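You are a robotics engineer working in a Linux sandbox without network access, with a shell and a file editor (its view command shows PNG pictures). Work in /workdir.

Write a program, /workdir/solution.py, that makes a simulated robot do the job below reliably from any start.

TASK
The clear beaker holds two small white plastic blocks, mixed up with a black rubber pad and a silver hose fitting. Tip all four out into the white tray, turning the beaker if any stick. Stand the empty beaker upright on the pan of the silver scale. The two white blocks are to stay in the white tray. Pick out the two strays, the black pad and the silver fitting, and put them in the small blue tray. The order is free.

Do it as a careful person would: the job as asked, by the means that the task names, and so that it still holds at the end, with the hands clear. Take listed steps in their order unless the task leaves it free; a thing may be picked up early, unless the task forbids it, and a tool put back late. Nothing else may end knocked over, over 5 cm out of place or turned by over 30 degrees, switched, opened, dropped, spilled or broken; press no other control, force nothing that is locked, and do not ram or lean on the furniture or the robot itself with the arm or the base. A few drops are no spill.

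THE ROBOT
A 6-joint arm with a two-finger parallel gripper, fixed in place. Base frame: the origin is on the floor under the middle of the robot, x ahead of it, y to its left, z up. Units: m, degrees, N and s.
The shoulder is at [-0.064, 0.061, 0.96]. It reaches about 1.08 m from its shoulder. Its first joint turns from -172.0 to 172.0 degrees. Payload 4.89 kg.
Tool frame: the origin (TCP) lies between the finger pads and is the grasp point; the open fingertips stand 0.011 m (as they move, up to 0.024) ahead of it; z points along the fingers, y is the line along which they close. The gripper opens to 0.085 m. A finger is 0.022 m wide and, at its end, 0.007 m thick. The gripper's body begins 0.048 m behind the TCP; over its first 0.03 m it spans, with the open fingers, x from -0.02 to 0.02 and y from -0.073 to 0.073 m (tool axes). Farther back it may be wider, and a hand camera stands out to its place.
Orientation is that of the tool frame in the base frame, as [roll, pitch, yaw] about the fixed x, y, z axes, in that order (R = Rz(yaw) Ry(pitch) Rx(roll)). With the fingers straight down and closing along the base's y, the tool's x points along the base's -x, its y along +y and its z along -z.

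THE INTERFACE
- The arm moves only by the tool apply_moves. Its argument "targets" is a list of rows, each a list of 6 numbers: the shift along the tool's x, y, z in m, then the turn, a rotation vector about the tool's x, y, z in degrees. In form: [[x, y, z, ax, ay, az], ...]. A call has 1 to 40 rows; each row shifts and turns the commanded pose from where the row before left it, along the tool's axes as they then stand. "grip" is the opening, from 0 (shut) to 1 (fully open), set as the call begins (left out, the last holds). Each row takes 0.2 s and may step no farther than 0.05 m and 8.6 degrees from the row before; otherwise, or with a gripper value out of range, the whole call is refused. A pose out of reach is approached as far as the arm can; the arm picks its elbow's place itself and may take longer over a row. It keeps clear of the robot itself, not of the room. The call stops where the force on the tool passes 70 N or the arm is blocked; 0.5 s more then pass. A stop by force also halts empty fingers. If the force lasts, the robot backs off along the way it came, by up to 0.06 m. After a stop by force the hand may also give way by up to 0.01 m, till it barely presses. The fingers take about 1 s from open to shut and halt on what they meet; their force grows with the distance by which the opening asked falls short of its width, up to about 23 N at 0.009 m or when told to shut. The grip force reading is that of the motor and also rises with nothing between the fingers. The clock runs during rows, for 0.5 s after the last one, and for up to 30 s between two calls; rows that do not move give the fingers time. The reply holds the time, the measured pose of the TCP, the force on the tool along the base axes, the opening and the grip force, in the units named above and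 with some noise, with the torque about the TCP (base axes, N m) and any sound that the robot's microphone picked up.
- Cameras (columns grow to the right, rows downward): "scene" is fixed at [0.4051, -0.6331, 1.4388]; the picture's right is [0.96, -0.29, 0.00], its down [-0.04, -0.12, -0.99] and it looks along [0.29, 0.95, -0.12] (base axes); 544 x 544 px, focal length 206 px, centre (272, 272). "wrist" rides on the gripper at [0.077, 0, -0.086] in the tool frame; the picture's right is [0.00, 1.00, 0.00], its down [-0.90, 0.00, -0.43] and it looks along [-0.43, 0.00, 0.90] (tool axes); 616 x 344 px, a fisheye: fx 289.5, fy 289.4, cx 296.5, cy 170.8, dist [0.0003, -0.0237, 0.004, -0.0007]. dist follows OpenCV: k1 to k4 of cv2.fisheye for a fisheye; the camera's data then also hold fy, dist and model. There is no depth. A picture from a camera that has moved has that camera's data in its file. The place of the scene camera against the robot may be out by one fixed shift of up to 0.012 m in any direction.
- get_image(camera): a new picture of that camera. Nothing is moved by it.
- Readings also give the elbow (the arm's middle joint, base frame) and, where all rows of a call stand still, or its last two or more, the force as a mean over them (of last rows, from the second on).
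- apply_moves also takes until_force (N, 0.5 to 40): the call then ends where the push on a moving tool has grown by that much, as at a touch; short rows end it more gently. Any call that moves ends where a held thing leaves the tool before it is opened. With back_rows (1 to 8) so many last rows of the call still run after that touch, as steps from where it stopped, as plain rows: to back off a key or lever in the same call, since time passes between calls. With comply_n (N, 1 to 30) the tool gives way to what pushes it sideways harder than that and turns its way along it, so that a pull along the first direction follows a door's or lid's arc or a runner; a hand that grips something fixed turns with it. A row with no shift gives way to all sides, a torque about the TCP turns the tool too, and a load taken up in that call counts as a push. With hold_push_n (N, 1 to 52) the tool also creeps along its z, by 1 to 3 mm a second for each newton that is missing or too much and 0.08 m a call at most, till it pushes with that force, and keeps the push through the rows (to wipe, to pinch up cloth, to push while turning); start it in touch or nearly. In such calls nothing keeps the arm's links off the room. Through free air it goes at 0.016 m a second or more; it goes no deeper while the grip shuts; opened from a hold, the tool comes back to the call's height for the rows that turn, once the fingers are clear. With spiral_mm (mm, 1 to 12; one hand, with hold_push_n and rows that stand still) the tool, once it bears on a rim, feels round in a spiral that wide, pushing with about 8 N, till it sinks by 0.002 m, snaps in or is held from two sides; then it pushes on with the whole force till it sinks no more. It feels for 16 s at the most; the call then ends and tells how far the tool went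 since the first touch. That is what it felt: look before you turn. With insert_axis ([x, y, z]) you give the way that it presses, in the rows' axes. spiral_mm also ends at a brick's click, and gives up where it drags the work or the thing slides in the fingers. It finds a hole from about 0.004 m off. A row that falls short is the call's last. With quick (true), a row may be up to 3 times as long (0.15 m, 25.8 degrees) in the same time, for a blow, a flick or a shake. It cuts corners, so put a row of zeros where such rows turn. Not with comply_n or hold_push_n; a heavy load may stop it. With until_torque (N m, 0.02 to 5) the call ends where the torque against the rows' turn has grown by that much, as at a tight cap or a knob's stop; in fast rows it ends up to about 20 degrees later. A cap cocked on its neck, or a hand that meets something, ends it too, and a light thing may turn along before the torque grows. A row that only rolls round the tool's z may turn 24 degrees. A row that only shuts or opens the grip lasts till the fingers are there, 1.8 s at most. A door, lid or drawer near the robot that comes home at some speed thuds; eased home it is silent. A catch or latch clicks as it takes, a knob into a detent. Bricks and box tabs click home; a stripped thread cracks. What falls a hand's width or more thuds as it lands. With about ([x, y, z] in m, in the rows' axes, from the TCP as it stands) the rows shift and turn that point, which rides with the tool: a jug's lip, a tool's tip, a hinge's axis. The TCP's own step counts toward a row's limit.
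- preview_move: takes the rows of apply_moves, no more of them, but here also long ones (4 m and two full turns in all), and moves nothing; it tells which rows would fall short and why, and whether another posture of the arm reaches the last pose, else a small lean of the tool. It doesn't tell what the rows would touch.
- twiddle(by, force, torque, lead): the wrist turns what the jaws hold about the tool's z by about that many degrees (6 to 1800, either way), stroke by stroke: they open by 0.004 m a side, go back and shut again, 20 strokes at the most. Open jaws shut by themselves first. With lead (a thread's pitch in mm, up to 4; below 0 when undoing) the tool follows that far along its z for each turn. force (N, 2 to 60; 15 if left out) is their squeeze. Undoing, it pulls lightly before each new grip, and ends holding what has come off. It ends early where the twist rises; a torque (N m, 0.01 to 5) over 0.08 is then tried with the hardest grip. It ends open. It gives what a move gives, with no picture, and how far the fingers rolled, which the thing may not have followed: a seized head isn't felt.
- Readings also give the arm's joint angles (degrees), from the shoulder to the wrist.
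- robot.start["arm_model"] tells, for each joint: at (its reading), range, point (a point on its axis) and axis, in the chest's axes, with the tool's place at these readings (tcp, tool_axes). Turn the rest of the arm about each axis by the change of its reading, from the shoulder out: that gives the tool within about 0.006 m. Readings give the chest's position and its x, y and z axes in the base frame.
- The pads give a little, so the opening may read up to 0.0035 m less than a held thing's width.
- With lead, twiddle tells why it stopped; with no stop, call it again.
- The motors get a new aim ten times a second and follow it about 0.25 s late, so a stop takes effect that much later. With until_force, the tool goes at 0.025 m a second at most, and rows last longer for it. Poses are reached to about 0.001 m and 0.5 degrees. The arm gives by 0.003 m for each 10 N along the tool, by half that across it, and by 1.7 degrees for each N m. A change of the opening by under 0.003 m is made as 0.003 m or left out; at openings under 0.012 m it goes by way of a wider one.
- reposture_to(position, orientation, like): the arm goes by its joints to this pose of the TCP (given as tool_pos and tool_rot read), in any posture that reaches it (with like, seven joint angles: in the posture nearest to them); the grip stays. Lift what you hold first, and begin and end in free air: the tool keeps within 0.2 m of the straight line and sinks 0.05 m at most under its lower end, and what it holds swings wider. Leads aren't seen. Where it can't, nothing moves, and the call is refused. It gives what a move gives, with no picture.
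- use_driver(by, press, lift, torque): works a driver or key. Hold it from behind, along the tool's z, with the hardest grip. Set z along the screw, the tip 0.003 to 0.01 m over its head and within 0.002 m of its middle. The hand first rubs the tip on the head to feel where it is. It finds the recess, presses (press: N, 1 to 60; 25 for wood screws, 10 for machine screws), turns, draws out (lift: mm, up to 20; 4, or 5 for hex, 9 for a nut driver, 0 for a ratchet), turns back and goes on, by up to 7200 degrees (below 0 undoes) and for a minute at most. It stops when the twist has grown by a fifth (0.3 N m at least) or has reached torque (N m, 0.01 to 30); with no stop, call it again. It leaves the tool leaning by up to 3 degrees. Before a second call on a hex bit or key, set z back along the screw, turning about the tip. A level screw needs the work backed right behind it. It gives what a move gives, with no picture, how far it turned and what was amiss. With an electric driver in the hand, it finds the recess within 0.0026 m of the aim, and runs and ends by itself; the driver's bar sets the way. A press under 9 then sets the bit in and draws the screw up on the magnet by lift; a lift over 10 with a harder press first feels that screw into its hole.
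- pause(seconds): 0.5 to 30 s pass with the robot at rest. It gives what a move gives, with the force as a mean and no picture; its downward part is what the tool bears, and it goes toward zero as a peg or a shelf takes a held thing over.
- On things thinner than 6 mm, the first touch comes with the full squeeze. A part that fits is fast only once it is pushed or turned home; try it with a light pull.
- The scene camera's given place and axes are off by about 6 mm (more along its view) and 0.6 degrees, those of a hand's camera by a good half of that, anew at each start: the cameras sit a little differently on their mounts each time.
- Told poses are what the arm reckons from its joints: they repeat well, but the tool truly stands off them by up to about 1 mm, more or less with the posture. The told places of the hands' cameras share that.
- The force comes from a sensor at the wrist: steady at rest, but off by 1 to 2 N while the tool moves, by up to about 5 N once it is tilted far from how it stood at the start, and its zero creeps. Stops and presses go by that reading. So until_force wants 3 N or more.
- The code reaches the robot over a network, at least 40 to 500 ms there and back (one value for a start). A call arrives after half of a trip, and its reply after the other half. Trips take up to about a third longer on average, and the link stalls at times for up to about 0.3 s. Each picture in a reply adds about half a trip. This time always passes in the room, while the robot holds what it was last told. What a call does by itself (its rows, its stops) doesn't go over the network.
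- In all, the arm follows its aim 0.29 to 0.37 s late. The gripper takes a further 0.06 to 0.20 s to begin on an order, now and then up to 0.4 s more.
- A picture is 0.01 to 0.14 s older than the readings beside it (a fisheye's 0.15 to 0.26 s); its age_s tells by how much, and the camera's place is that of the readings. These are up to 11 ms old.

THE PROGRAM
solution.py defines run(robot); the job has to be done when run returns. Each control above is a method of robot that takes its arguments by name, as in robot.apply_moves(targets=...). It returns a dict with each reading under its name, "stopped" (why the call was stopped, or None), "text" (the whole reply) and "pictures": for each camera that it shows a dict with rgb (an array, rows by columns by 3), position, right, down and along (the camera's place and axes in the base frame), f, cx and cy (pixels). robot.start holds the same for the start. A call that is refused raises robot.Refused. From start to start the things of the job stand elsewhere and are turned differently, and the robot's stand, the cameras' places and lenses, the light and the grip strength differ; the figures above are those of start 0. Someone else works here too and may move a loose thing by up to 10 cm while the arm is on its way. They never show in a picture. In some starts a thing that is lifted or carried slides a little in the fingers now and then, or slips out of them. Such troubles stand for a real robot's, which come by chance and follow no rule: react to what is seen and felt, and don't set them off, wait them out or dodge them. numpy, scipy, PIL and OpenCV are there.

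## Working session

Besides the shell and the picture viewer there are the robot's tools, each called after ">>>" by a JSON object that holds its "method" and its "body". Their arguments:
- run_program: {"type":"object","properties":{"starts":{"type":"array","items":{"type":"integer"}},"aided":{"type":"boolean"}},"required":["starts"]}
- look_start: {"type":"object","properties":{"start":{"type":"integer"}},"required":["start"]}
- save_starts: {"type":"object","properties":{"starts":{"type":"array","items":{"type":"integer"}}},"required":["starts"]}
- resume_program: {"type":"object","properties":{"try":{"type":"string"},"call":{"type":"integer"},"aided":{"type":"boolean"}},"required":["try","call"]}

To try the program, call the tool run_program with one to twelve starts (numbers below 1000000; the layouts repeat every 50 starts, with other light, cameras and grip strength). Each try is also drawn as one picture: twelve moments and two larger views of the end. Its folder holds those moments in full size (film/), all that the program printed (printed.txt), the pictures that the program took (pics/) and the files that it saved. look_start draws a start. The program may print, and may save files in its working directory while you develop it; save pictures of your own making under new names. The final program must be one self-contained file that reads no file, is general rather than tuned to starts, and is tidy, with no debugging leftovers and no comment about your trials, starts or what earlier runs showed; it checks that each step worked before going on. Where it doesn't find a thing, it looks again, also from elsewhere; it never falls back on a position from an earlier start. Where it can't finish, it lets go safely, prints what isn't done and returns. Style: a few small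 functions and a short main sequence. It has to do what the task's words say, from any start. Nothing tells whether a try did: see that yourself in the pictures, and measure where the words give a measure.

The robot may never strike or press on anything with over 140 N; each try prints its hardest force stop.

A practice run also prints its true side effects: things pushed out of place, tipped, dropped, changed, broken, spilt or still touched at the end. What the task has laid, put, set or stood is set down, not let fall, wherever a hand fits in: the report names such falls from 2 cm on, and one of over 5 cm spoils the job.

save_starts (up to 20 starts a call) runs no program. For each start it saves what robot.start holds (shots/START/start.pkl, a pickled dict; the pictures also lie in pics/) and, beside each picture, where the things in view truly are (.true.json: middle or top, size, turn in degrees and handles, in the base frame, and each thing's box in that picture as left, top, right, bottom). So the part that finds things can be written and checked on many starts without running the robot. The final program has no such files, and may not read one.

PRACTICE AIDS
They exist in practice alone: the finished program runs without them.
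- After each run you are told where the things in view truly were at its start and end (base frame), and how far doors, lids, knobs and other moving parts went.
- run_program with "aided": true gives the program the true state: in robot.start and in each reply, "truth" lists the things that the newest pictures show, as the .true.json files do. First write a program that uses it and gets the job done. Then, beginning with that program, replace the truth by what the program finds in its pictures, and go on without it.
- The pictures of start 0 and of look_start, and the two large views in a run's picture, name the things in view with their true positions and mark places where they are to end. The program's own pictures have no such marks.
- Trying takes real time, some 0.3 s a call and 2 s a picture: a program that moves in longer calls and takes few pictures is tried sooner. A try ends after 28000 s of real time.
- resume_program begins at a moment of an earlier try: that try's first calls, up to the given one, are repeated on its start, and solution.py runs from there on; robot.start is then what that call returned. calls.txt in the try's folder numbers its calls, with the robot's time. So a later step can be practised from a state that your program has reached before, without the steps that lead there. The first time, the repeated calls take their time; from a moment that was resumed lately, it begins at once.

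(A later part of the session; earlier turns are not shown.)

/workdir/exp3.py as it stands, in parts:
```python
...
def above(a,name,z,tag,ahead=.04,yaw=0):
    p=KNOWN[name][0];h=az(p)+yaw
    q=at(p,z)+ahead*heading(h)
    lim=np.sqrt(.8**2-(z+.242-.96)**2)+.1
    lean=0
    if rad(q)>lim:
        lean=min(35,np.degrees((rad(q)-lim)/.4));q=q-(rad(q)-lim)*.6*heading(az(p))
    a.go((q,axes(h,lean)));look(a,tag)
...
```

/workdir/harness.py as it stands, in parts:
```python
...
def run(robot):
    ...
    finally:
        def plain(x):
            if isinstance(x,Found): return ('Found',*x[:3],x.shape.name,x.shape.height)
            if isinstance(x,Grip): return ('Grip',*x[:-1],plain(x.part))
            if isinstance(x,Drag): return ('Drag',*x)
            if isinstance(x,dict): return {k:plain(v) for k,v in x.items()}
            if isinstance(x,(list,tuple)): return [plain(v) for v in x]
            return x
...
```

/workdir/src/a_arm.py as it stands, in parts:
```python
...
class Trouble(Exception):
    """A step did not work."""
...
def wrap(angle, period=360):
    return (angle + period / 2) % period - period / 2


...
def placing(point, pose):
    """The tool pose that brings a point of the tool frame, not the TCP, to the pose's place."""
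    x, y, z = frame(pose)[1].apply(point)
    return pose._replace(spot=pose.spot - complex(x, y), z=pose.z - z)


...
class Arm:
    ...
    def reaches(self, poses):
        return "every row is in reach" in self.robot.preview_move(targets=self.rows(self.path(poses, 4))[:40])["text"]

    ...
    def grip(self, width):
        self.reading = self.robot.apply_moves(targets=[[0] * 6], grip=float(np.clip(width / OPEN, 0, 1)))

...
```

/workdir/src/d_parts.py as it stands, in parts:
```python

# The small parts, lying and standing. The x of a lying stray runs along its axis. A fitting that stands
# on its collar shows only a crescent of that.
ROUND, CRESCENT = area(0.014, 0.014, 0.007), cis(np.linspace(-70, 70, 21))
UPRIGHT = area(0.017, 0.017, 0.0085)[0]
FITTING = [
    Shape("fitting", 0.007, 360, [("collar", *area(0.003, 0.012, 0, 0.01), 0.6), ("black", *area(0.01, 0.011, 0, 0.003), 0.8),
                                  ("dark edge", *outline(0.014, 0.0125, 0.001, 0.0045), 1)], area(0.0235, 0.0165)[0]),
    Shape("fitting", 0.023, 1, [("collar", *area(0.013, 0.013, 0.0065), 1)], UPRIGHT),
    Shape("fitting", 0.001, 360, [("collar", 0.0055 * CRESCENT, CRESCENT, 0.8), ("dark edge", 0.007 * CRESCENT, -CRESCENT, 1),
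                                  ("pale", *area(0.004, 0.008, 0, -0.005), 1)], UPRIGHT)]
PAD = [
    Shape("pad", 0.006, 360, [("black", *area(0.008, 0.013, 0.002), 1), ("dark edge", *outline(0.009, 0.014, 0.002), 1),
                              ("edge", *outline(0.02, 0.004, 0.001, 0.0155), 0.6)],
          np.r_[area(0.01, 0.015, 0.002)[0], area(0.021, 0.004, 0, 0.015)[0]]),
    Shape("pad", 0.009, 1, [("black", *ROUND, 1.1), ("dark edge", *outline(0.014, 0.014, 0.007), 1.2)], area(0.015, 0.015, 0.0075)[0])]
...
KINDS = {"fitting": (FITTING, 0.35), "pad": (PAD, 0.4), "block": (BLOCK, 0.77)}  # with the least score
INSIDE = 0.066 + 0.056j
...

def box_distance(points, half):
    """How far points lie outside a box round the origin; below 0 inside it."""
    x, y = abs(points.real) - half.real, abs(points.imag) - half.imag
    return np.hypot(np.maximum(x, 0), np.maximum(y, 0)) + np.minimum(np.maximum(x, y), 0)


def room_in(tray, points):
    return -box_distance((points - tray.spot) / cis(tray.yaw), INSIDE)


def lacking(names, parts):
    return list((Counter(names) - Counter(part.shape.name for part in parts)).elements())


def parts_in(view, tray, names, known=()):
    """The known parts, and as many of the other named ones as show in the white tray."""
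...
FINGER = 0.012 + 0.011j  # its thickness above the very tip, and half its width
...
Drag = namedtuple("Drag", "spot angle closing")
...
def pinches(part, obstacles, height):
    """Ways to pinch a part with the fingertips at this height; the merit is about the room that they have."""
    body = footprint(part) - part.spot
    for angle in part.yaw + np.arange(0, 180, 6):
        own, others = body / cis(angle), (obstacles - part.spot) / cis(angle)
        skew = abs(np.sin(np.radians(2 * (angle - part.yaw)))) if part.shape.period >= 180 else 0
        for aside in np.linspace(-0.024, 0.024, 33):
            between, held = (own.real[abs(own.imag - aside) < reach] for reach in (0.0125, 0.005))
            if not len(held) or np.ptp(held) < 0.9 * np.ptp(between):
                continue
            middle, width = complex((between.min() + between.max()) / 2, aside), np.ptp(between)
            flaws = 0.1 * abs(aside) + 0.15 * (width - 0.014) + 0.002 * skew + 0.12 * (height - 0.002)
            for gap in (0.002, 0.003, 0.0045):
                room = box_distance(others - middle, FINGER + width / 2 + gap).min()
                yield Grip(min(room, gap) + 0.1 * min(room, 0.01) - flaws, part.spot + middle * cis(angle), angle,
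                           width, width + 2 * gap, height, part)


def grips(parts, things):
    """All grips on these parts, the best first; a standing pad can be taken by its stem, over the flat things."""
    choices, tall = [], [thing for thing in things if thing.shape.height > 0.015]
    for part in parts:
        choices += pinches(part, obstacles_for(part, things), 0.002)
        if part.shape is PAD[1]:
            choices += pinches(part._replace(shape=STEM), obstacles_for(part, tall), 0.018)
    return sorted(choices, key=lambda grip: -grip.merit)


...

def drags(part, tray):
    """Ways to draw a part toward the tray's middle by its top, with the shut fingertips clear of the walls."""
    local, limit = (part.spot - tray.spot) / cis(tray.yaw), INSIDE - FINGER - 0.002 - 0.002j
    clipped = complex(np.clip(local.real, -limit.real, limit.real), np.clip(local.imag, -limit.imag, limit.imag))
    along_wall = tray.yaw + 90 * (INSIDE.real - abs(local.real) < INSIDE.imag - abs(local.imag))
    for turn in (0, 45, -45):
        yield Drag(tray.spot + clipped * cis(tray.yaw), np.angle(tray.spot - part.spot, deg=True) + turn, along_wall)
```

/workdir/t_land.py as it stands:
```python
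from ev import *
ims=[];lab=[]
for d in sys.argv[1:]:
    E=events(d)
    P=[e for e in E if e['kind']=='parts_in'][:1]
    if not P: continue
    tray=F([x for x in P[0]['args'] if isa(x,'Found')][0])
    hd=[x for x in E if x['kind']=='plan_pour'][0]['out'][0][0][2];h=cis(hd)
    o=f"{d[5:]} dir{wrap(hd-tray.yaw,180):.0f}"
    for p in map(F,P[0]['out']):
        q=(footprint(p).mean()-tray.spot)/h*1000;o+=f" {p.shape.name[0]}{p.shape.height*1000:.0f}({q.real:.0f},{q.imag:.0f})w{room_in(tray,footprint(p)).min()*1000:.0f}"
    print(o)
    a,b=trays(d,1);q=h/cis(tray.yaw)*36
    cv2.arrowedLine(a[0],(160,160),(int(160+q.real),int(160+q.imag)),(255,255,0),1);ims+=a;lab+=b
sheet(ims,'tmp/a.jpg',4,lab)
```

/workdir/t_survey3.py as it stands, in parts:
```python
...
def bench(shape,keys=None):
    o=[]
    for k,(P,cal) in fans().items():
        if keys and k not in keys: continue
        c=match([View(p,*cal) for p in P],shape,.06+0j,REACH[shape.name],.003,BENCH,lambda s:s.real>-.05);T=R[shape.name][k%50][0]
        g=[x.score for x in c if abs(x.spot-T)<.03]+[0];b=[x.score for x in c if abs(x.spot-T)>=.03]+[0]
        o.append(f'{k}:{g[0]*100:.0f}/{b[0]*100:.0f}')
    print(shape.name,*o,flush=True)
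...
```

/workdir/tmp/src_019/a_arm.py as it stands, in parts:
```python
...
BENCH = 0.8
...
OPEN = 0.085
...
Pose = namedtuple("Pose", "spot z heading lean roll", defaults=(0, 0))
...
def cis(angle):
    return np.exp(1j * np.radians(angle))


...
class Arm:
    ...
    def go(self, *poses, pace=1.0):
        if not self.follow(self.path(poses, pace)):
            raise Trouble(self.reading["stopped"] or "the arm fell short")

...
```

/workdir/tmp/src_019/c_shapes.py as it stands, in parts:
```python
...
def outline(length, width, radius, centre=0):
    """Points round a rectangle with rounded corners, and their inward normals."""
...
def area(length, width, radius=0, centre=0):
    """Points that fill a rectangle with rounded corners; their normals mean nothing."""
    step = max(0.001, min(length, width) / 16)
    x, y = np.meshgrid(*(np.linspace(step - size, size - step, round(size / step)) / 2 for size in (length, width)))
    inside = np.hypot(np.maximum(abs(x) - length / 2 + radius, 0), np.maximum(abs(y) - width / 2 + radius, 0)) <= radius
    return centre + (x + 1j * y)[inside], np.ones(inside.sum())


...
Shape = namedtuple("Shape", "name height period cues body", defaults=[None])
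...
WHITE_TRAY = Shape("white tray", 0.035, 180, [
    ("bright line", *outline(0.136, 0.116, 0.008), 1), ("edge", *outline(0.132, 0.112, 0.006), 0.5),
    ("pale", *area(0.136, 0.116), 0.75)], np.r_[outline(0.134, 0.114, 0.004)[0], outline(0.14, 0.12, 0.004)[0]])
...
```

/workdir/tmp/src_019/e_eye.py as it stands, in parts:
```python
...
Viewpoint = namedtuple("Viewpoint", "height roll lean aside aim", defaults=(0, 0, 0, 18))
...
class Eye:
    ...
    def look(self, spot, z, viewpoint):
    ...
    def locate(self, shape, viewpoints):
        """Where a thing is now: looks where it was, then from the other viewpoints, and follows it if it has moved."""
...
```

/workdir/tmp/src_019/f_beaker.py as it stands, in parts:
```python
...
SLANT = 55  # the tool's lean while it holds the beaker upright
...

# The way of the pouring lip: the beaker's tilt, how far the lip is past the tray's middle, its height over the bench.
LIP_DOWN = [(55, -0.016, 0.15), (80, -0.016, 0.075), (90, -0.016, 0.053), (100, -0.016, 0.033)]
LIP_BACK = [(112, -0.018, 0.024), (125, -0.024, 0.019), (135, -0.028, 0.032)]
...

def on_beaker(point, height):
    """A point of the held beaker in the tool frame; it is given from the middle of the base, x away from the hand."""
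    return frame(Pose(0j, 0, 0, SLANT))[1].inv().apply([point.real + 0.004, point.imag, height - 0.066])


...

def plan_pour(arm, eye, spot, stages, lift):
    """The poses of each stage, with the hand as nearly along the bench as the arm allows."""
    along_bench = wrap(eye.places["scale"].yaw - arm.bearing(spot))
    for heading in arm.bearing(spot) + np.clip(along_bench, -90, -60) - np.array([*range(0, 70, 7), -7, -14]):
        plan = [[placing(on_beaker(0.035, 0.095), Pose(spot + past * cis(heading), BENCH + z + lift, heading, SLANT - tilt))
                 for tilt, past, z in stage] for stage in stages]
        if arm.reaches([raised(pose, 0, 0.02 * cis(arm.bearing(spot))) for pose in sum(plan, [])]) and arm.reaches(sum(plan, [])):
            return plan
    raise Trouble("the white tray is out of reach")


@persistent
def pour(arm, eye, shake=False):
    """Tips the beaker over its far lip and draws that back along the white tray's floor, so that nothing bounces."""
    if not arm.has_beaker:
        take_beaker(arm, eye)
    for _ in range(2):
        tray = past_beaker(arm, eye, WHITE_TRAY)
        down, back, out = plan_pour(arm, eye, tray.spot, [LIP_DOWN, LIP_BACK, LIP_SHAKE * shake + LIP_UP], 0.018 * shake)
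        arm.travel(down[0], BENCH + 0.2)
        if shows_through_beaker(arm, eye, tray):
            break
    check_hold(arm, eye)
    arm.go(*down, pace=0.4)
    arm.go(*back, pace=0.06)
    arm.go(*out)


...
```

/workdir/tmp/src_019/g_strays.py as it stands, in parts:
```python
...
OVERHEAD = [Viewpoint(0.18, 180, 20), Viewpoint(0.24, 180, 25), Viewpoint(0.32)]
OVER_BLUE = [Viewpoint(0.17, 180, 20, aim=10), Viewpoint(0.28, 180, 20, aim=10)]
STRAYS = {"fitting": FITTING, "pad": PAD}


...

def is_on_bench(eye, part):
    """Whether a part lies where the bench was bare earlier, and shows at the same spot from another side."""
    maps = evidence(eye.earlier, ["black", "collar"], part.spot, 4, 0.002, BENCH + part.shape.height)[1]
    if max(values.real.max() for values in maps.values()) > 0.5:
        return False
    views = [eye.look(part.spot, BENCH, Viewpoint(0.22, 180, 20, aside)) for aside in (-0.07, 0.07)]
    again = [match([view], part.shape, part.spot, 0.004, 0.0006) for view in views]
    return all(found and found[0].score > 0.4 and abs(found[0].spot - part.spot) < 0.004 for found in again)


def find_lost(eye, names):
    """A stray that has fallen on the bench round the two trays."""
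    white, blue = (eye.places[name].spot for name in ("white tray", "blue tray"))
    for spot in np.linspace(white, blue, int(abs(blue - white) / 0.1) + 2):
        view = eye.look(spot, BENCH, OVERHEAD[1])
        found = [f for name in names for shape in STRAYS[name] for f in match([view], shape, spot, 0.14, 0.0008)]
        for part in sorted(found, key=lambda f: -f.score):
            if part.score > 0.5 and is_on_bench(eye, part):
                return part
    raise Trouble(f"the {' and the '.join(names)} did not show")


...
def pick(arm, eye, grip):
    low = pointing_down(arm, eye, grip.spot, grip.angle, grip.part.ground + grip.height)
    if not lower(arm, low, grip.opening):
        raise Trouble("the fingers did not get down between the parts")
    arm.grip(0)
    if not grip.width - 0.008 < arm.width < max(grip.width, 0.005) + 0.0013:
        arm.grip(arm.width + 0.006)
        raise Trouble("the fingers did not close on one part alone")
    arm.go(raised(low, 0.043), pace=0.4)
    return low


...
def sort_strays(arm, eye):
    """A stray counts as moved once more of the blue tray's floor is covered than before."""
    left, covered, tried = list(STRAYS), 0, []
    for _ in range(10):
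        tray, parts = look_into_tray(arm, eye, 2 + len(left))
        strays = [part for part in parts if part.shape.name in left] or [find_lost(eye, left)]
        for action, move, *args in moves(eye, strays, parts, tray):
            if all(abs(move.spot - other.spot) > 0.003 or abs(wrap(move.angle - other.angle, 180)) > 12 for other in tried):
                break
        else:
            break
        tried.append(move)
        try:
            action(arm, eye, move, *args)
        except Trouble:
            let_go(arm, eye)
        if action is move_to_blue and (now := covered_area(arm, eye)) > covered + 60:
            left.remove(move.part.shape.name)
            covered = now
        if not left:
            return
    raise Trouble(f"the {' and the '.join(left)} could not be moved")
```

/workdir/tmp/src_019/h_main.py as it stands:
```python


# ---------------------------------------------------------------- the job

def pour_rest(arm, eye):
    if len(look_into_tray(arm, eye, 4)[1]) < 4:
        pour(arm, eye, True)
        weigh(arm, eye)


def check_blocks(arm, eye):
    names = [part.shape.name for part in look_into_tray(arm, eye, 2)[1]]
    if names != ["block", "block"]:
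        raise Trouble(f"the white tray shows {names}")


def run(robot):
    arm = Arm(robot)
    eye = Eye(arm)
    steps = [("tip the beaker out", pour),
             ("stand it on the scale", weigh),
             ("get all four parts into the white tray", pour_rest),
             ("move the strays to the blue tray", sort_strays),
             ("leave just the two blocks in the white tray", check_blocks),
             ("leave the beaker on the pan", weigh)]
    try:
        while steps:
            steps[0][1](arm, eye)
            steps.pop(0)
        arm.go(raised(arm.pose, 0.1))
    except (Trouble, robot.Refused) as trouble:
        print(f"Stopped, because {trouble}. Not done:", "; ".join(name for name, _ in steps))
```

```bash
cd /workdir && python - <<'E'
p='src/d_parts.py';s=open(p).read()
old=s[s.index("# The small parts"):s.index("PAD = [")]
new='''# The small parts, lying and standing. The x of a lying stray runs along its axis. A fitting that stands
# on its collar shows as a faint hexagon from above, and as a crescent of that collar from the side.
ROUND, UPRIGHT = area(0.014, 0.014, 0.007), area(0.017, 0.017, 0.0085)[0]
FLAT, ARC = 0.007 + 1j * np.linspace(-0.003, 0.003, 7), cis(np.linspace(-70, 70, 21))
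HEXAGON = [("edge", np.r_[FLAT, -FLAT] * cis(angle), np.full(14, cis(angle)), 1.15) for angle in (0, 60, 120)]
CRESCENT = [("collar", 0.0055 * ARC, ARC, 0.8), ("dark edge", 0.007 * ARC, -ARC, 1), ("pale", *area(0.004, 0.008, 0, -0.005), 1.5)]
FITTING = [
    Shape("fitting", 0.007, 360, [("collar", *area(0.003, 0.012, 0, 0.01), 0.6), ("black", *area(0.01, 0.011, 0, 0.003), 0.8),
                                  ("dark edge", *outline(0.014, 0.0125, 0.001, 0.0045), 1)], area(0.0235, 0.0165)[0]),
    Shape("fitting", 0.023, 1, [("collar", *area(0.013, 0.013, 0.0065), 1)], UPRIGHT),
    Shape("fitting", 0.023, 60, [*HEXAGON, ("pale", *ROUND, 0.9)], UPRIGHT),
    Shape("fitting", 0.001, 360, CRESCENT, UPRIGHT)]
'''
s=s.replace(old,new)
s=s.replace('''        skew = abs(np.sin(np.radians(2 * (angle - part.yaw)))) if part.shape.period >= 180 else 0
''','''        skew = 0 if is_upright(part) else abs(np.sin(np.radians(2 * (angle - part.yaw))))
''')
s=s.replace('''def box_distance(''','''def is_upright(part):
    return part.shape.body is UPRIGHT or part.shape.period == 1


def box_distance(''')
s=s.replace("[thing for thing in things if thing.shape.height > 0.015]","[thing for thing in things if thing.shape.height > 0.015 or is_upright(thing)]")
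old=s[s.index("def drags("):]
new='''def drags(part, tray):
    """Ways to draw a part toward the tray's middle by its top, clear of the walls; rolling it takes the least pull."""
    local, limit = (part.spot - tray.spot) / cis(tray.yaw), INSIDE - FINGER - 0.002 - 0.002j
    clipped = complex(np.clip(local.real, -limit.real, limit.real), np.clip(local.imag, -limit.imag, limit.imag))
    along_wall = tray.yaw + 90 * (INSIDE.real - abs(local.real) < INSIDE.imag - abs(local.imag))
    inward = np.angle(tray.spot - part.spot, deg=True)
    for turn in (0 if is_upright(part) else wrap(part.yaw + 90 - inward, 180), 0, 45, -45):
        yield Drag(tray.spot + clipped * cis(tray.yaw), inward + turn, along_wall)
'''
s=s.replace(old,new)
open(p,'w').write(s)

p='src/f_beaker.py';s=open(p).read()
old=s[s.index("# The way of the pouring lip"):s.index("def on_beaker")]
new='''# The way of the pouring lip: the beaker's tilt, how far the lip has gone ahead, its height over the bench.
LIP_DOWN = [(55, 0, 0.15), (80, 0, 0.075), (90, 0, 0.053), (99, 0, 0.038)]
LIP_LOW = [(111, 0, 0.032), (117, 0.009, 0.026), (125, 0.011, 0.024), (135, 0.011, 0.032)]
LIP_SHAKE = [(150, 0.02, 0.05), (140, 0.02, 0.045)] * 3
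LIP_UP = [(135, 0.015, 0.055), (105, 0.02, 0.085), (80, 0.02, 0.11), (55, 0.02, 0.16)]


'''
s=s.replace(old,new)
old=s[s.index("def plan_pour"):s.index("        if arm.reaches([raised")]
new='''def plan_pour(arm, eye, tray, stages, lift):
    """The poses of each stage, with the lip close to the near wall and the hand as nearly along the bench as may be."""
    bearing = arm.bearing(tray.spot)
    for heading in bearing + np.clip(wrap(eye.places["scale"].yaw - bearing), -90, -60) - np.array([*range(0, 70, 7), -7, -14]):
        line = tray.spot - np.arange(0, 0.05, 0.001) * cis(heading)
        lip = line[room_in(tray, line) > 0.022][-1]
        plan = [[placing(on_beaker(0.035, 0.095), Pose(lip + ahead * cis(heading), BENCH + z + lift, heading, SLANT - tilt))
                 for tilt, ahead, z in stage] for stage in stages]
'''
s=s.replace(old,new)
s=s.replace("0.02 * cis(arm.bearing(spot))","0.02 * cis(bearing)")
s=s.replace("down, back, out = plan_pour(arm, eye, tray.spot, [LIP_DOWN, LIP_BACK,","down, low, out = plan_pour(arm, eye, tray, [LIP_DOWN, LIP_LOW,")
s=s.replace("arm.go(*back, pace=0.06)","arm.go(*low, pace=0.06)")
s=s.replace('"""Tips the beaker over its far lip and draws that back along the white tray\'s floor, so that nothing bounces."""','"""Tips the beaker slowly over its far lip, low in the white tray, so that nothing bounces out."""')
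open(p,'w').write(s)

p='src/g_strays.py';s=open(p).read()
old=s[s.index("@persistent\ndef look_into_tray"):s.index("def is_on_bench")]
new='''@persistent
def look_into_tray(arm, eye, names):
    """The white tray and the named parts in it; looks from the sides for those that don't show from above."""
    arm.grip(OPEN)
    tray = eye.locate(WHITE_TRAY, OVERHEAD)
    parts = parts_in(eye.last, tray, names)
    for viewpoint in SIDEWAYS:
        if lacking(names, parts):
            parts = parts_in(eye.look(tray.spot, BENCH + WHITE_TRAY.height, viewpoint), tray, names, parts)
    return tray, parts


'''
s=s.replace(old,new)
s=s.replace('''OVER_BLUE = [''','''SIDEWAYS = [Viewpoint(0.2, 180, 20, 0.12), Viewpoint(0.2, 180, 45), Viewpoint(0.2, 180, 20, -0.12)]
OVER_BLUE = [''')
s=s.replace('STRAYS = {"fitting": FITTING, "pad": PAD}\n','STRAYS, BLOCKS = ["fitting", "pad"], ["block", "block"]\n')
s=s.replace("for shape in STRAYS[name] for f","for shape in KINDS[name][0] for f")
s=s.replace("if not grip.width - 0.008 < arm.width < max(grip.width, 0.005) + 0.0013:","if not 0.002 < arm.width < max(grip.width, 0.005) + 0.0013:")
s=s.replace("look_into_tray(arm, eye, 2 + len(left))","look_into_tray(arm, eye, left + BLOCKS)")
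s=s.replace("if all(abs(move.spot - other.spot) > 0.003 or abs(wrap(move.angle - other.angle, 180)) > 12 for other in tried):","if all(abs(move.spot - tray.spot - spot) > 0.003 or abs(wrap(move.angle - angle, 180)) > 12 for spot, angle in tried):")
s=s.replace("tried.append(move)","tried.append((move.spot - tray.spot, move.angle))")
open(p,'w').write(s)

p='src/h_main.py';s=open(p).read()
s=s.replace("if len(look_into_tray(arm, eye, 4)[1]) < 4:","if len(look_into_tray(arm, eye, STRAYS + BLOCKS)[1]) < 4:")
old=s[s.index("    names = [part.shape.name"):s.index("def run")]
s=s.replace(old,'''    if len(look_into_tray(arm, eye, BLOCKS)[1]) < 2:
        raise Trouble("a block does not show in the white tray")


''')
open(p,'w').write(s)
E
sed -i "s/def plain(x):/def plain(x):\n            if isinstance(x,Found) and x.shape.name=='fitting' and x.shape.period==60: return ('Found',*x[:3],x.shape.name,x.shape.height)/" harness.py
./build.sh dev
```

```text
966 solution.py
```

>>> {"method": "run_program", "body": {"starts": [16,22,12,5,6,11]}}

```text
start 16: the program ran to its end; ended at 372 s after 142 calls; force stops 0; side effects: none; picture: runs/021_start16/film.png
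truly, at the start (base frame, m): lab beaker middle [0.588, 0.085, 0.847], turned 123.0 degrees; weighing tray middle [0.548, -0.296, 0.817], turned 68.0 degrees; bench scale pan top [0.828, 0.335, 0.818], turned -90.0 degrees; weighing tray top [0.548, -0.296, 0.804], turned 68.0 degrees; spacer tray middle [0.528, -0.543, 0.807], turned 84.0 degrees
truly, at the end (base frame, m): lab beaker middle [0.827, 0.334, 0.865], turned 144.0 degrees; weighing tray middle [0.548, -0.296, 0.817], turned 68.0 degrees; bench scale pan top [0.828, 0.335, 0.818], turned -90.0 degrees; weighing tray top [0.548, -0.296, 0.804], turned 68.0 degrees; spacer tray middle [0.528, -0.543, 0.807], turned 84.0 degrees; printer switch middle [0.816, 0.165, 0.895], turned to 60.0 degrees (shut 0.0, open 60.0); bench scale middle [0.81, 0.335, 0.809], turned -90.0 degrees; bench scale tare button middle [0.724, 0.28, 0.819], slid to -0.0 (shut 0.0, open 0.002); alcohol dispenser dish middle [1.05, 0.43, 0.882], slid to -0.0 (shut 0.0, open 0.012); print button middle [0.808, 0.107, 0.89], slid to -0.0 (shut 0.0, open 0.004); label roll middle [0.902, 0.135, 0.833], turned 90.0 degrees; antistatic brush middle [1.03, 0.245, 0.817], turned 170.0 degrees; alcohol dispenser middle [1.05, 0.43, 0.84], turned 90.0 degrees; tester power switch middle [0.78, -0.002, 0.864], turned to 60.0 degrees (shut 0.0, open 60.0)
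truly, parts that move: start button slides from 0 (shut) to 4 (open) mm: -0 at the start, -0 to -0 on the way, -0 at the end; reset button slides from 0 (shut) to 4 (open) mm: -0 at the start, -0 to -0 on the way, -0 at the end; tester power switch turns from 0 (shut) to 60 (open) degrees: 60 at the start, 60 to 60 on the way, 60 at the end; mode dial turns from 0 (shut) to 120 (open) degrees: 0 at the start, 0 to 0 on the way, 0 at the end; print button slides from 0 (shut) to 4 (open) mm: -0 at the start, -0 to -0 on the way, -0 at the end; printer switch turns from 0 (shut) to 60 (open) degrees: 60 at the start, 60 to 60 on the way, 60 at the end; alcohol dispenser dish slides from 0 (shut) to 12 (open) mm: -0 at the start, -0 to -0 on the way, -0 at the end; bench scale tare button slides from 0 (shut) to 2 (open) mm: -0 at the start, -0 to -0 on the way, -0 at the end

start 22: the program ran to its end; ended at 339 s after 132 calls; force stops 0; side effects: none; picture: runs/021_start22/film.png
truly, at the start (base frame, m): lab beaker middle [0.383, -0.302, 0.847], turned 101.0 degrees; weighing tray middle [0.209, -0.562, 0.817], turned -163.0 degrees; bench scale pan top [0.832, -0.339, 0.818], turned -135.0 degrees; weighing tray top [0.209, -0.562, 0.804], turned -163.0 degrees; spacer tray middle [0.086, -0.811, 0.807], turned 125.0 degrees; hose fitting middle [0.388, -0.287, 0.815], turned 101.0 degrees; reset button middle [0.431, -0.636, 0.86], slid to -0.0 (shut 0.0, open 0.004); mode dial middle [0.502, -0.601, 0.864], turned to 0.0 degrees (shut 0.0, open 120.0); tester power switch middle [0.55, -0.553, 0.864], turned to 60.0 degrees (shut 0.0, open 60.0); start button middle [0.39, -0.677, 0.86], slid to -0.0 (shut 0.0, open 0.004);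 emergency stop button middle [0.442, -0.718, 0.878], slid to 0.0 (shut 0.0, open 0.008); print button middle [0.647, -0.496, 0.89], slid to -0.0 (shut 0.0, open 0.004); printer switch middle [0.694, -0.46, 0.895], turned to 60.0 degrees (shut 0.0, open 60.0)
truly, at the end (base frame, m): lab beaker middle [0.833, -0.338, 0.865], turned 156.0 degrees; weighing tray middle [0.208, -0.562, 0.817], turned -163.0 degrees; bench scale pan top [0.832, -0.339, 0.818], turned -135.0 degrees; weighing tray top [0.208, -0.562, 0.804], turned -163.0 degrees; guide block middle [0.189, -0.614, 0.809], turned -153.0 degrees; spare clamp pad middle [0.069, -0.816, 0.809], turned 175.0 degrees; spacer tray middle [0.088, -0.808, 0.807], turned 121.0 degrees; hose fitting middle [0.106, -0.797, 0.811], turned 12.0 degrees; printer switch middle [0.694, -0.46, 0.895], turned to 60.0 degrees (shut 0.0, open 60.0); bench scale middle [0.819, -0.327, 0.809], turned -135.0 degrees; bench scale tare button middle [0.719, -0.305, 0.819], slid to -0.0 (shut 0.0, open 0.002); alcohol dispenser dish middle [1.047, -0.438, 0.882], slid to -0.0 (shut 0.0, open 0.012); print button middle [0.647, -0.496, 0.89], slid to -0.0 (shut 0.0, open 0.004); alcohol dispenser middle [1.047, -0.438, 0.84], turned 45.0 degrees; label roll middle [0.733, -0.542, 0.833], turned 45.0 degrees; antistatic brush middle [0.911, -0.546, 0.817], turned 125.0 degrees
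truly, parts that move: reset button slides from 0 (shut) to 4 (open) mm: -0 at the start, -0 to -0 on the way, -0 at the end; mode dial turns from 0 (shut) to 120 (open) degrees: 0 at the start, 0 to 0 on the way, 0 at the end; tester power switch turns from 0 (shut) to 60 (open) degrees: 60 at the start, 60 to 60 on the way, 60 at the end; start button slides from 0 (shut) to 4 (open) mm: -0 at the start, -0 to -0 on the way, -0 at the end; emergency stop button slides from 0 (shut) to 8 (open) mm: 0 at the start, 0 to 0 on the way, 0 at the end; print button slides from 0 (shut) to 4 (open) mm: -0 at the start, -0 to -0 on the way, -0 at the end; printer switch turns from 0 (shut) to 60 (open) degrees: 60 at the start, 60 to 60 on the way, 60 at the end; outer clamp bar turns from 0 (shut) to 88 (open) degrees: 0 at the start, 0 to 0 on the way, 0 at the end

start 12: the program ran to its end; ended at 447 s after 194 calls; force stops 0; side effects: guide block was let fall 3 cm into its place; picture: runs/021_start12/film.png
truly, at the start (base frame, m): lab beaker middle [0.539, 0.308, 0.847], turned -23.0 degrees; weighing tray middle [0.709, 0.041, 0.817], turned -63.0 degrees; bench scale pan top [0.508, 0.592, 0.818], turned -45.0 degrees; weighing tray top [0.709, 0.041, 0.804], turned -63.0 degrees; spacer tray middle [0.945, -0.156, 0.807], turned 155.0 degrees; bench scale tare button middle [0.474, 0.479, 0.819], slid to -0.0 (shut 0.0, open 0.002)
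truly, at the end (base frame, m): lab beaker middle [0.508, 0.591, 0.865], turned -8.0 degrees; weighing tray middle [0.709, 0.041, 0.817], turned -63.0 degrees; bench scale pan top [0.508, 0.592, 0.818], turned -45.0 degrees; weighing tray top [0.709, 0.041, 0.804], turned -63.0 degrees; guide block middle [0.724, 0.058, 0.809], turned 104.0 degrees; spacer tray middle [0.945, -0.156, 0.807], turned 155.0 degrees; bench scale middle [0.496, 0.579, 0.809], turned -45.0 degrees; alcohol dispenser dish middle [0.651, 0.764, 0.882], slid to -0.0 (shut 0.0, open 0.012); bench scale tare button middle [0.474, 0.479, 0.819], slid to -0.0 (shut 0.0, open 0.002); printer switch middle [0.672, 0.411, 0.895], turned to 60.0 degrees (shut 0.0, open 60.0); alcohol dispenser middle [0.651, 0.764, 0.84], turned 135.0 degrees; antistatic brush middle [0.715, 0.671, 0.817], turned -145.0 degrees; print button middle [0.708, 0.364, 0.89], slid to -0.0 (shut 0.0, open 0.004); label roll middle [0.754, 0.45, 0.833], turned 135.0 degrees
truly, parts that move: bench scale tare button slides from 0 (shut) to 2 (open) mm: -0 at the start, -0 to -0 on the way, -0 at the end; printer switch turns from 0 (shut) to 60 (open) degrees: 60 at the start, 60 to 60 on the way, 60 at the end; print button slides from 0 (shut) to 4 (open) mm: -0 at the start, -0 to -0 on the way, -0 at the end; start button slides from 0 (shut) to 4 (open) mm: -0 at the start, -0 to -0 on the way, -0 at the end; emergency stop button slides from 0 (shut) to 8 (open) mm: 0 at the start, 0 to 0 on the way, 0 at the end; mode dial turns from 0 (shut) to 120 (open) degrees: 0 at the start, 0 to 0 on the way, 0 at the end; reset button slides from 0 (shut) to 4 (open) mm: -0 at the start, -0 to -0 on the way, -0 at the end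; alcohol dispenser dish slides from 0 (shut) to 12 (open) mm: -0 at the start, -0 to -0 on the way, -0 at the end
trouble: the beaker has slid in the fingers
trouble: the beaker has slid in the fingers
trouble: the beaker has slid in the fingers
trouble: stopped in row 4: the held thing left the tool; the commanded pose is now the measured one

start 5: the program ran to its end; ended at 342 s after 148 calls; force stops 0; side effects: none; picture: runs/021_start5/film.png
truly, at the start (base frame, m): lab beaker middle [0.542, 0.176, 0.847], turned 141.0 degrees; weighing tray middle [0.634, 0.008, 0.817], turned 127.0 degrees; bench scale pan top [0.521, 0.493, 0.818], turned -45.0 degrees; guide block middle [0.554, 0.173, 0.809], turned 141.0 degrees; weighing tray top [0.634, 0.008, 0.804], turned 127.0 degrees; guide block middle [0.533, 0.161, 0.809], turned 141.0 degrees; spacer tray middle [0.964, -0.18, 0.807], turned 83.0 degrees; hose fitting middle [0.536, 0.191, 0.815], turned 141.0 degrees; printer switch middle [0.708, 0.375, 0.895], turned to 60.0 degrees (shut 0.0, open 60.0); tester power switch middle [0.8, 0.232, 0.864], turned to 60.0 degrees (shut 0.0, open 60.0); bench scale tare button middle [0.486, 0.38, 0.819], slid to -0.0 (shut 0.0, open 0.002); mode dial middle [0.849, 0.184, 0.864], turned to 0.0 degrees (shut 0.0, open 120.0)
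truly, at the end (base frame, m): lab beaker middle [0.522, 0.492, 0.865], turned -162.0 degrees; weighing tray middle [0.634, 0.008, 0.817], turned 127.0 degrees; bench scale pan top [0.521, 0.493, 0.818], turned -45.0 degrees; guide block middle [0.627, 0.028, 0.812], turned -65.0 degrees; weighing tray top [0.634, 0.008, 0.804], turned 127.0 degrees; guide block middle [0.614, 0.042, 0.812], turned 30.0 degrees; spacer tray middle [0.96, -0.179, 0.807], turned 83.0 degrees; bench scale middle [0.508, 0.48, 0.809], turned -45.0 degrees; printer switch middle [0.708, 0.375, 0.895], turned to 60.0 degrees (shut 0.0, open 60.0); bench scale tare button middle [0.486, 0.38, 0.819], slid to -0.0 (shut 0.0, open 0.002); alcohol dispenser dish middle [0.686, 0.728, 0.882], slid to -0.0 (shut 0.0, open 0.012); antistatic brush middle [0.728, 0.572, 0.817], turned -145.0 degrees; print button middle [0.743, 0.329, 0.89], slid to -0.0 (shut 0.0, open 0.004); alcohol dispenser middle [0.686, 0.728, 0.84], turned 135.0 degrees; label roll middle [0.79, 0.415, 0.833], turned 135.0 degrees; tester power switch middle [0.8, 0.232, 0.864], turned to 60.0 degrees (shut 0.0, open 60.0)
truly, parts that move: printer switch turns from 0 (shut) to 60 (open) degrees: 60 at the start, 60 to 60 on the way, 60 at the end; tester power switch turns from 0 (shut) to 60 (open) degrees: 60 at the start, 60 to 60 on the way, 60 at the end; bench scale tare button slides from 0 (shut) to 2 (open) mm: -0 at the start, -0 to -0 on the way, -0 at the end; mode dial turns from 0 (shut) to 120 (open) degrees: 0 at the start, 0 to 0 on the way, 0 at the end; print button slides from 0 (shut) to 4 (open) mm: -0 at the start, -0 to -0 on the way, -0 at the end; emergency stop button slides from 0 (shut)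 to 8 (open) mm: 0 at the start, 0 to 0 on the way, 0 at the end; start button slides from 0 (shut) to 4 (open) mm: -0 at the start, -0 to -0 on the way, -0 at the end; reset button slides from 0 (shut) to 4 (open) mm: -0 at the start, -0 to -0 on the way, -0 at the end
trouble: the beaker has slid in the fingers

start 6: the program ran to its end; ended at 573 s after 196 calls; force stops 0; side effects: none; picture: runs/021_start6/film.png
truly, at the start (base frame, m): lab beaker middle [0.436, 0.311, 0.847], turned 44.0 degrees; weighing tray middle [0.561, 0.15, 0.817], turned 157.0 degrees; bench scale pan top [0.525, 0.568, 0.818], turned -45.0 degrees; weighing tray top [0.561, 0.15, 0.804], turned 157.0 degrees; guide block middle [0.422, 0.322, 0.809], turned 44.0 degrees; spare clamp pad middle [0.434, 0.334, 0.819], turned 44.0 degrees; spacer tray middle [0.768, -0.078, 0.807], turned -76.0 degrees; hose fitting middle [0.451, 0.315, 0.815], turned 44.0 degrees; bench scale tare button middle [0.491, 0.455, 0.819], slid to -0.0 (shut 0.0, open 0.002)
truly, at the end (base frame, m): lab beaker middle [0.527, 0.566, 0.865], turned 80.0 degrees; weighing tray middle [0.548, 0.163, 0.817], turned 157.0 degrees; bench scale pan top [0.525, 0.568, 0.818], turned -45.0 degrees; guide block middle [0.532, 0.185, 0.809], turned 121.0 degrees; weighing tray top [0.548, 0.163, 0.804], turned 157.0 degrees; guide block middle [0.58, 0.103, 0.812], turned -11.0 degrees; spacer tray middle [0.767, -0.075, 0.807], turned -77.0 degrees; bench scale middle [0.513, 0.555, 0.809], turned -45.0 degrees; printer switch middle [0.708, 0.446, 0.895], turned to 60.0 degrees (shut 0.0, open 60.0); bench scale tare button middle [0.491, 0.455, 0.819], slid to -0.0 (shut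 0.0, open 0.002); alcohol dispenser dish middle [0.686, 0.799, 0.882], slid to -0.0 (shut 0.0, open 0.012); antistatic brush middle [0.732, 0.647, 0.817], turned -145.0 degrees; print button middle [0.743, 0.4, 0.89], slid to -0.0 (shut 0.0, open 0.004); alcohol dispenser middle [0.686, 0.799, 0.84], turned 135.0 degrees; label roll middle [0.79, 0.486, 0.833], turned 135.0 degrees; tester power switch middle [0.8, 0.303, 0.864], turned to 60.0 degrees (shut 0.0, open 60.0)
truly, parts that move: bench scale tare button slides from 0 (shut) to 2 (open) mm: -0 at the start, -0 to -0 on the way, -0 at the end; start button slides from 0 (shut) to 4 (open) mm: -0 at the start, -0 to -0 on the way, -0 at the end; reset button slides from 0 (shut) to 4 (open) mm: -0 at the start, -0 to -0 on the way, -0 at the end; emergency stop button slides from 0 (shut) to 8 (open) mm: 0 at the start, 0 to 0 on the way, 0 at the end; mode dial turns from 0 (shut) to 120 (open) degrees: 0 at the start, 0 to 0 on the way, 0 at the end; tester power switch turns from 0 (shut) to 60 (open) degrees: 60 at the start, 60 to 60 on the way, 60 at the end; print button slides from 0 (shut) to 4 (open) mm: -0 at the start, -0 to -0 on the way, -0 at the end; alcohol dispenser dish slides from 0 (shut) to 12 (open) mm: -0 at the start, -0 to -0 on the way, -0 at the end

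start 11: the program ran to its end; ended at 341 s after 135 calls; force stops 0; side effects: none; picture: runs/021_start11/film.png
truly, at the start (base frame, m): lab beaker middle [0.691, 0.128, 0.847], turned 175.0 degrees; weighing tray middle [0.767, -0.047, 0.817], turned 28.0 degrees; bench scale pan top [0.588, 0.56, 0.818], turned -45.0 degrees; weighing tray top [0.767, -0.047, 0.804], turned 28.0 degrees; spacer tray middle [1.028, -0.263, 0.807], turned -120.0 degrees
truly, at the end (base frame, m): lab beaker middle [0.59, 0.553, 0.865], turned -152.0 degrees; weighing tray middle [0.767, -0.047, 0.817], turned 28.0 degrees; bench scale pan top [0.588, 0.56, 0.818], turned -45.0 degrees; weighing tray top [0.767, -0.047, 0.804], turned 28.0 degrees; spacer tray middle [1.025, -0.272, 0.807], turned -120.0 degrees; hose fitting middle [1.012, -0.26, 0.811], turned 173.0 degrees; alcohol dispenser dish middle [0.686, 0.728, 0.882], slid to -0.0 (shut 0.0, open 0.012); bench scale middle [0.576, 0.547, 0.809], turned -45.0 degrees; printer switch middle [0.708, 0.375, 0.895], turned to 60.0 degrees (shut 0.0, open 60.0); bench scale tare button middle [0.554, 0.448, 0.819], slid to -0.0 (shut 0.0, open 0.002); alcohol dispenser middle [0.686, 0.728, 0.84], turned 135.0 degrees; antistatic brush middle [0.795, 0.639, 0.817], turned -145.0 degrees; print button middle [0.743, 0.329, 0.89], slid to -0.0 (shut 0.0, open 0.004); label roll middle [0.79, 0.415, 0.833], turned 135.0 degrees; lint-free cloth middle [0.852, 0.798, 0.803], its own corners [[0.959, 0.809, 0.804], [0.843, 0.901, 0.806], [0.749, 0.789, 0.803], [0.864, 0.696, 0.803]], 100% lying open; tester power switch middle [0.8, 0.232, 0.864], turned to 60.0 degrees (shut 0.0, open 60.0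)
truly, parts that move: printer switch turns from 0 (shut) to 60 (open) degrees: 60 at the start, 60 to 60 on the way, 60 at the end; print button slides from 0 (shut) to 4 (open) mm: -0 at the start, -0 to -0 on the way, -0 at the end; bench scale tare button slides from 0 (shut) to 2 (open) mm: -0 at the start, -0 to -0 on the way, -0 at the end; emergency stop button slides from 0 (shut) to 8 (open) mm: 0 at the start, 0 to 0 on the way, 0 at the end; start button slides from 0 (shut) to 4 (open) mm: -0 at the start, -0 to -0 on the way, -0 at the end; reset button slides from 0 (shut) to 4 (open) mm: -0 at the start, -0 to -0 on the way, -0 at the end; alcohol dispenser dish slides from 0 (shut) to 12 (open) mm: -0 at the start, -0 to -0 on the way, -0 at the end; tester power switch turns from 0 (shut) to 60 (open) degrees: 60 at the start, 60 to 60 on the way, 60 at the end
```

```bash
cd /workdir && python ev.py x runs/021_* | cut -c1-420; python t_land.py runs/021_*
```

```text
== runs/021_start11
  check_hold 0.97;  plan_pour -73;  shows_through_beaker True;  check_hold 1.26;   #63 t168 attempts/weigh/stand_beaker/feel/follow {'until_force': 4} z0.8842 w69.9 f[0.2 0.1 0.8] stopped in row 22: the force on the tool changed by as much 
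  is_on_pan True;
  parts pic19 fitting7:0.89 pad6:0.93 block10:0.98 block17:0.96;
  parts pic20 fitting7:0.89 pad6:0.93 block10:0.97 block17:0.95;  pick pad merit2.5 w15 o24 14.8;  covered_in 68;   #92 t247 sort_strays/move_to_blue/set_down/feel/follow {'until_force': 4} z0.8299 w14.1 f[ 0.3 -0.1  0.6] stopped in row 14: the force on the tool changed by as much 
  covered_in 253;
  parts pic23 fitting7:0.90 block10:0.97 block17:0.93;  pick fitting merit3.5 w22 o31 22.8;  covered_in 248;  covered_in 565;
  parts pic26 block10:0.97 block17:0.96;  is_on_pan True;
== runs/021_start12
  take_beaker Trouble the beaker has slid in the fingers;  check_hold Trouble the beaker has slid in the fingers;  trouble the beaker has slid in the fingers;   #47 t108 attempts/let_go/let_go/stand_beaker/feel/follow {'until_force': 4} z0.9058 w68.3 f[-4.8  0.5  3.4] stopped in row 9: the force on the tool changed by as much a
  take_beaker Trouble the beaker has slid in the fingers;  check_hold Trouble the beaker has slid in the fingers;  trouble the beaker has slid in the fingers;   #64 t139 attempts/let_go/let_go/stand_beaker/feel/follow {'until_force': 4} z0.8659 w68.0 f[-5.2  1.1  3.8] stopped in row 22: the force on the tool changed by as much 
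  take_beaker Trouble the beaker has slid in the fingers;  check_hold Trouble the beaker has slid in the fingers;  trouble the beaker has slid in the fingers;   #81 t170 attempts/let_go/let_go/stand_beaker/feel/follow {'until_force': 4} z0.8660 w68.0 f[-4.9  1.   3.5] stopped in row 22: the force on the tool changed by as much 
  check_hold 0.36;  plan_pour -67;  shows_through_beaker True;  check_hold 1.02;   #113 t251 attempts/weigh/stand_beaker/feel/follow {'until_force': 4} z0.8834 w67.5 f[-5.7  0.   5.2] stopped in row 22: the force on the tool changed by as much 
  is_on_pan True;
  parts pic25 fitting23:0.54 pad6:0.67 block10:0.97 block17:0.96;
  parts pic26 fitting23:0.56 pad6:0.66 block10:0.97 block17:0.96;  move_aside block merit2.7 w19 o28 Trouble stopped in row 4: the held thing left the tool; the commanded pose is now the measured one;  pick block merit2.7 w19 o28 Trouble stopped in row 4: the held thing left the tool; the commanded pose is now the measured one;   #135 t308 sort_strays/move_aside/pick/go/follow {} z0.8731 w0.0 f[-1.1  0.6  0.9] stoppe
  trouble stopped in row 4: the held thing left the tool; the commanded pose is now the measured one;
  parts pic27 fitting23:0.55 pad9:0.63 block17:0.96 block10:0.96;  pick pad merit5.2 w15 o24 14.3;  covered_in 0;  covered_in 173;
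  parts pic30 fitting23:0.56 block10:0.97 block17:0.96;  pick fitting merit1.8 w16 o22 15.7;  covered_in 171;  covered_in 378;
  parts pic33 block10:0.97 block17:0.96;  is_on_pan True;
== runs/021_start16
  check_hold 0.91;  plan_pour -69;  shows_through_beaker True;  check_hold 0.85;   #63 t173 attempts/weigh/stand_beaker/feel/follow {'until_force': 4} z0.8844 w68.0 f[ 2.7 -1.9  2.8] stopped in row 23: the force on the tool changed by as much 
  is_on_pan True;
  parts pic19 fitting7:0.64 pad6:0.90 block10:0.96 block10:0.95;
  parts pic20 fitting7:0.65 pad6:0.80 block10:0.96 block10:0.96;  pick pad merit5.5 w14 o23 13.9;  covered_in 0;   #92 t253 sort_strays/move_to_blue/set_down/feel/follow {'until_force': 4} z0.8367 w13.9 f[ 0.9 -0.9  1.2] stopped in row 14: the force on the tool changed by as much 
  covered_in 223;
  parts pic23 fitting7:0.66 block10:0.96 block10:0.96;  drag_free drag ;   #106 t287 sort_strays/drag_free/lower/feel/follow {'until_force': 4} z0.8412 w0.0 f[ 0.2 -0.2  1.1] stopped in row 12: the force on the tool changed by as much 

  parts pic24 fitting7:0.84 block10:0.96 block10:0.95;  pick fitting merit1.7 w16 o25 16.3;  covered_in 291;   #123 t336 sort_strays/move_to_blue/set_down/feel/follow {'until_force': 4} z0.8410 w16.0 f[ 0.8 -1.2  0.9] stopped in row 11: the force on the tool changed by as much 
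  covered_in 412;
  parts pic27 block10:0.96 block10:0.95;  is_on_pan True;
== runs/021_start22
  check_hold 1.26;  plan_pour -69;  shows_through_beaker True;  check_hold 1.22;   #63 t175 attempts/weigh/stand_beaker/feel/follow {'until_force': 4} z0.8845 w68.0 f[ 0.8 -0.3  1.9] stopped in row 23: the force on the tool changed by as much 
  is_on_pan True;
  parts pic19 fitting7:0.90 pad6:0.95 block10:0.97 block17:0.97;
  parts pic20 fitting7:0.86 pad6:0.94 block17:0.97 block10:0.96;  pick pad merit5.3 w3 o12 4.8;  covered_in 0;   #92 t255 sort_strays/move_to_blue/set_down/feel/follow {'until_force': 4} z0.8302 w4.8 f[ 0.1 -0.2  0.9] stopped in row 14: the force on the tool changed by as much 
  covered_in 214;
  parts pic23 fitting7:0.91 block17:0.96 block10:0.96;  pick fitting merit4.2 w15 o24 16.0;  covered_in 211;  covered_in 494;
  parts pic26 block17:0.97 block10:0.95;  is_on_pan True;
== runs/021_start5
  take_beaker Trouble the beaker has slid in the fingers;  check_hold Trouble the beaker has slid in the fingers;  trouble the beaker has slid in the fingers;   #47 t103 attempts/let_go/let_go/stand_beaker/feel/follow {'until_force': 4} z0.9074 w69.3 f[-1.3  4.2  0.5] stopped in row 9: the force on the tool changed by as much a
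  check_hold 1.12;  plan_pour -68;  shows_through_beaker True;  check_hold 1.27;   #79 t183 attempts/weigh/stand_beaker/feel/follow {'until_force': 4} z0.8849 w68.0 f[0.2 4.3 0.6] stopped in row 22: the force on the tool changed by as much 
  is_on_pan True;
  parts pic21 fitting7:0.93 pad6:0.92 block17:0.97 block17:0.97;
  parts pic22 fitting7:0.93 pad6:0.93 block17:0.97 block17:0.96;  pick fitting merit5.3 w15 o24 16.1;  covered_in 0;  covered_in 286;
  parts pic25 pad6:0.93 block17:0.97 block17:0.96;  pick pad merit4.9 w3 o12 4.8;  covered_in 293;  covered_in 498;
  parts pic28 block17:0.97 block17:0.96;  is_on_pan True;
== runs/021_start6
  check_hold 1.37;  plan_pour -72;  shows_through_beaker True;  check_hold 1.46;   #62 t177 attempts/weigh/stand_beaker/feel/follow {'until_force': 4} z0.8861 w67.7 f[-2.6 -3.4 -1.7] stopped in row 22: the force on the tool changed by as much 
  is_on_pan True;
  parts pic19 fitting7:0.68 pad6:0.94 block17:0.97 block10:0.96;
  parts pic20 fitting7:0.67 pad6:0.93 block10:0.97 block17:0.97;  pick pad merit5.5 w14 o23 13.9;  covered_in 0;  covered_in 220;
  parts pic23 fitting7:0.66 block17:0.96 block10:0.96;  drag_free drag ;   #103 t290 sort_strays/drag_free/lower/feel/follow {'until_force': 4} z0.8417 w0.0 f[ 0.5 -0.1  1.5] stopped in row 12: the force on the tool changed by as much 

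  parts pic24 fitting7:0.68 block17:0.97 block10:0.96;  drag_free drag ;   #113 t324 sort_strays/drag_free/lower/feel/follow {'until_force': 4} z0.8418 w0.0 f[0.4 0.2 1.3] stopped in row 12: the force on the tool changed by as much 

  parts pic25 fitting7:0.76 block17:0.97 block10:0.96;  drag_free drag ;   #123 t357 sort_strays/drag_free/lower/feel/follow {'until_force': 4} z0.8418 w0.0 f[0.4 0.  0.8] stopped in row 12: the force on the tool changed by as much 

  parts pic26 fitting7:0.71 block17:0.97 block10:0.96;  move_aside block merit1.9 w18 o27 ;  pick block merit1.9 w18 o27 16.0;
  parts pic27 fitting7:0.73 block17:0.97 block10:0.95;  drag_free drag ;   #150 t444 sort_strays/drag_free/lower/feel/follow {'until_force': 4} z0.8417 w0.0 f[0.  0.2 0.8] stopped in row 12: the force on the tool changed by as much 

  parts pic28 fitting7:0.75 block17:0.96 block10:0.94;  drag_free drag ;   #160 t478 sort_strays/drag_free/lower/feel/follow {'until_force': 4} z0.8417 w0.0 f[-0.2  0.4  1.3] stopped in row 12: the force on the tool changed by as much 

  parts pic29 fitting7:0.87 block17:0.97 block10:0.96;  pick fitting merit3.3 w15 o24 16.0;  covered_in 213;  covered_in 491;
  parts pic32 block17:0.97 block10:0.95;  is_on_pan True;
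021_start11 dir81 f7(34,32)w8 p6(6,3)w30 b10(-12,-33)w24 b17(14,-21)w34
021_start12 dir7 f23(46,-25)w9 p6(17,-8)w37 b10(3,-0)w46 b17(55,-7)w2
021_start16 dir20 f7(18,-32)w19 p6(-36,13)w10 b10(-10,-38)w5 b10(1,-19)w28
021_start22 dir28 f7(15,-2)w38 p6(-16,2)w32 b10(50,22)w3 b17(1,-21)w29
021_start5 dir-6 f7(18,13)w35 p6(42,-41)w0 b17(-39,0)w22 b17(-20,4)w37
021_start6 dir-22 f7(48,-6)w12 p6(-35,-2)w13 b17(65,-20)w4 b10(35,-22)w10
```

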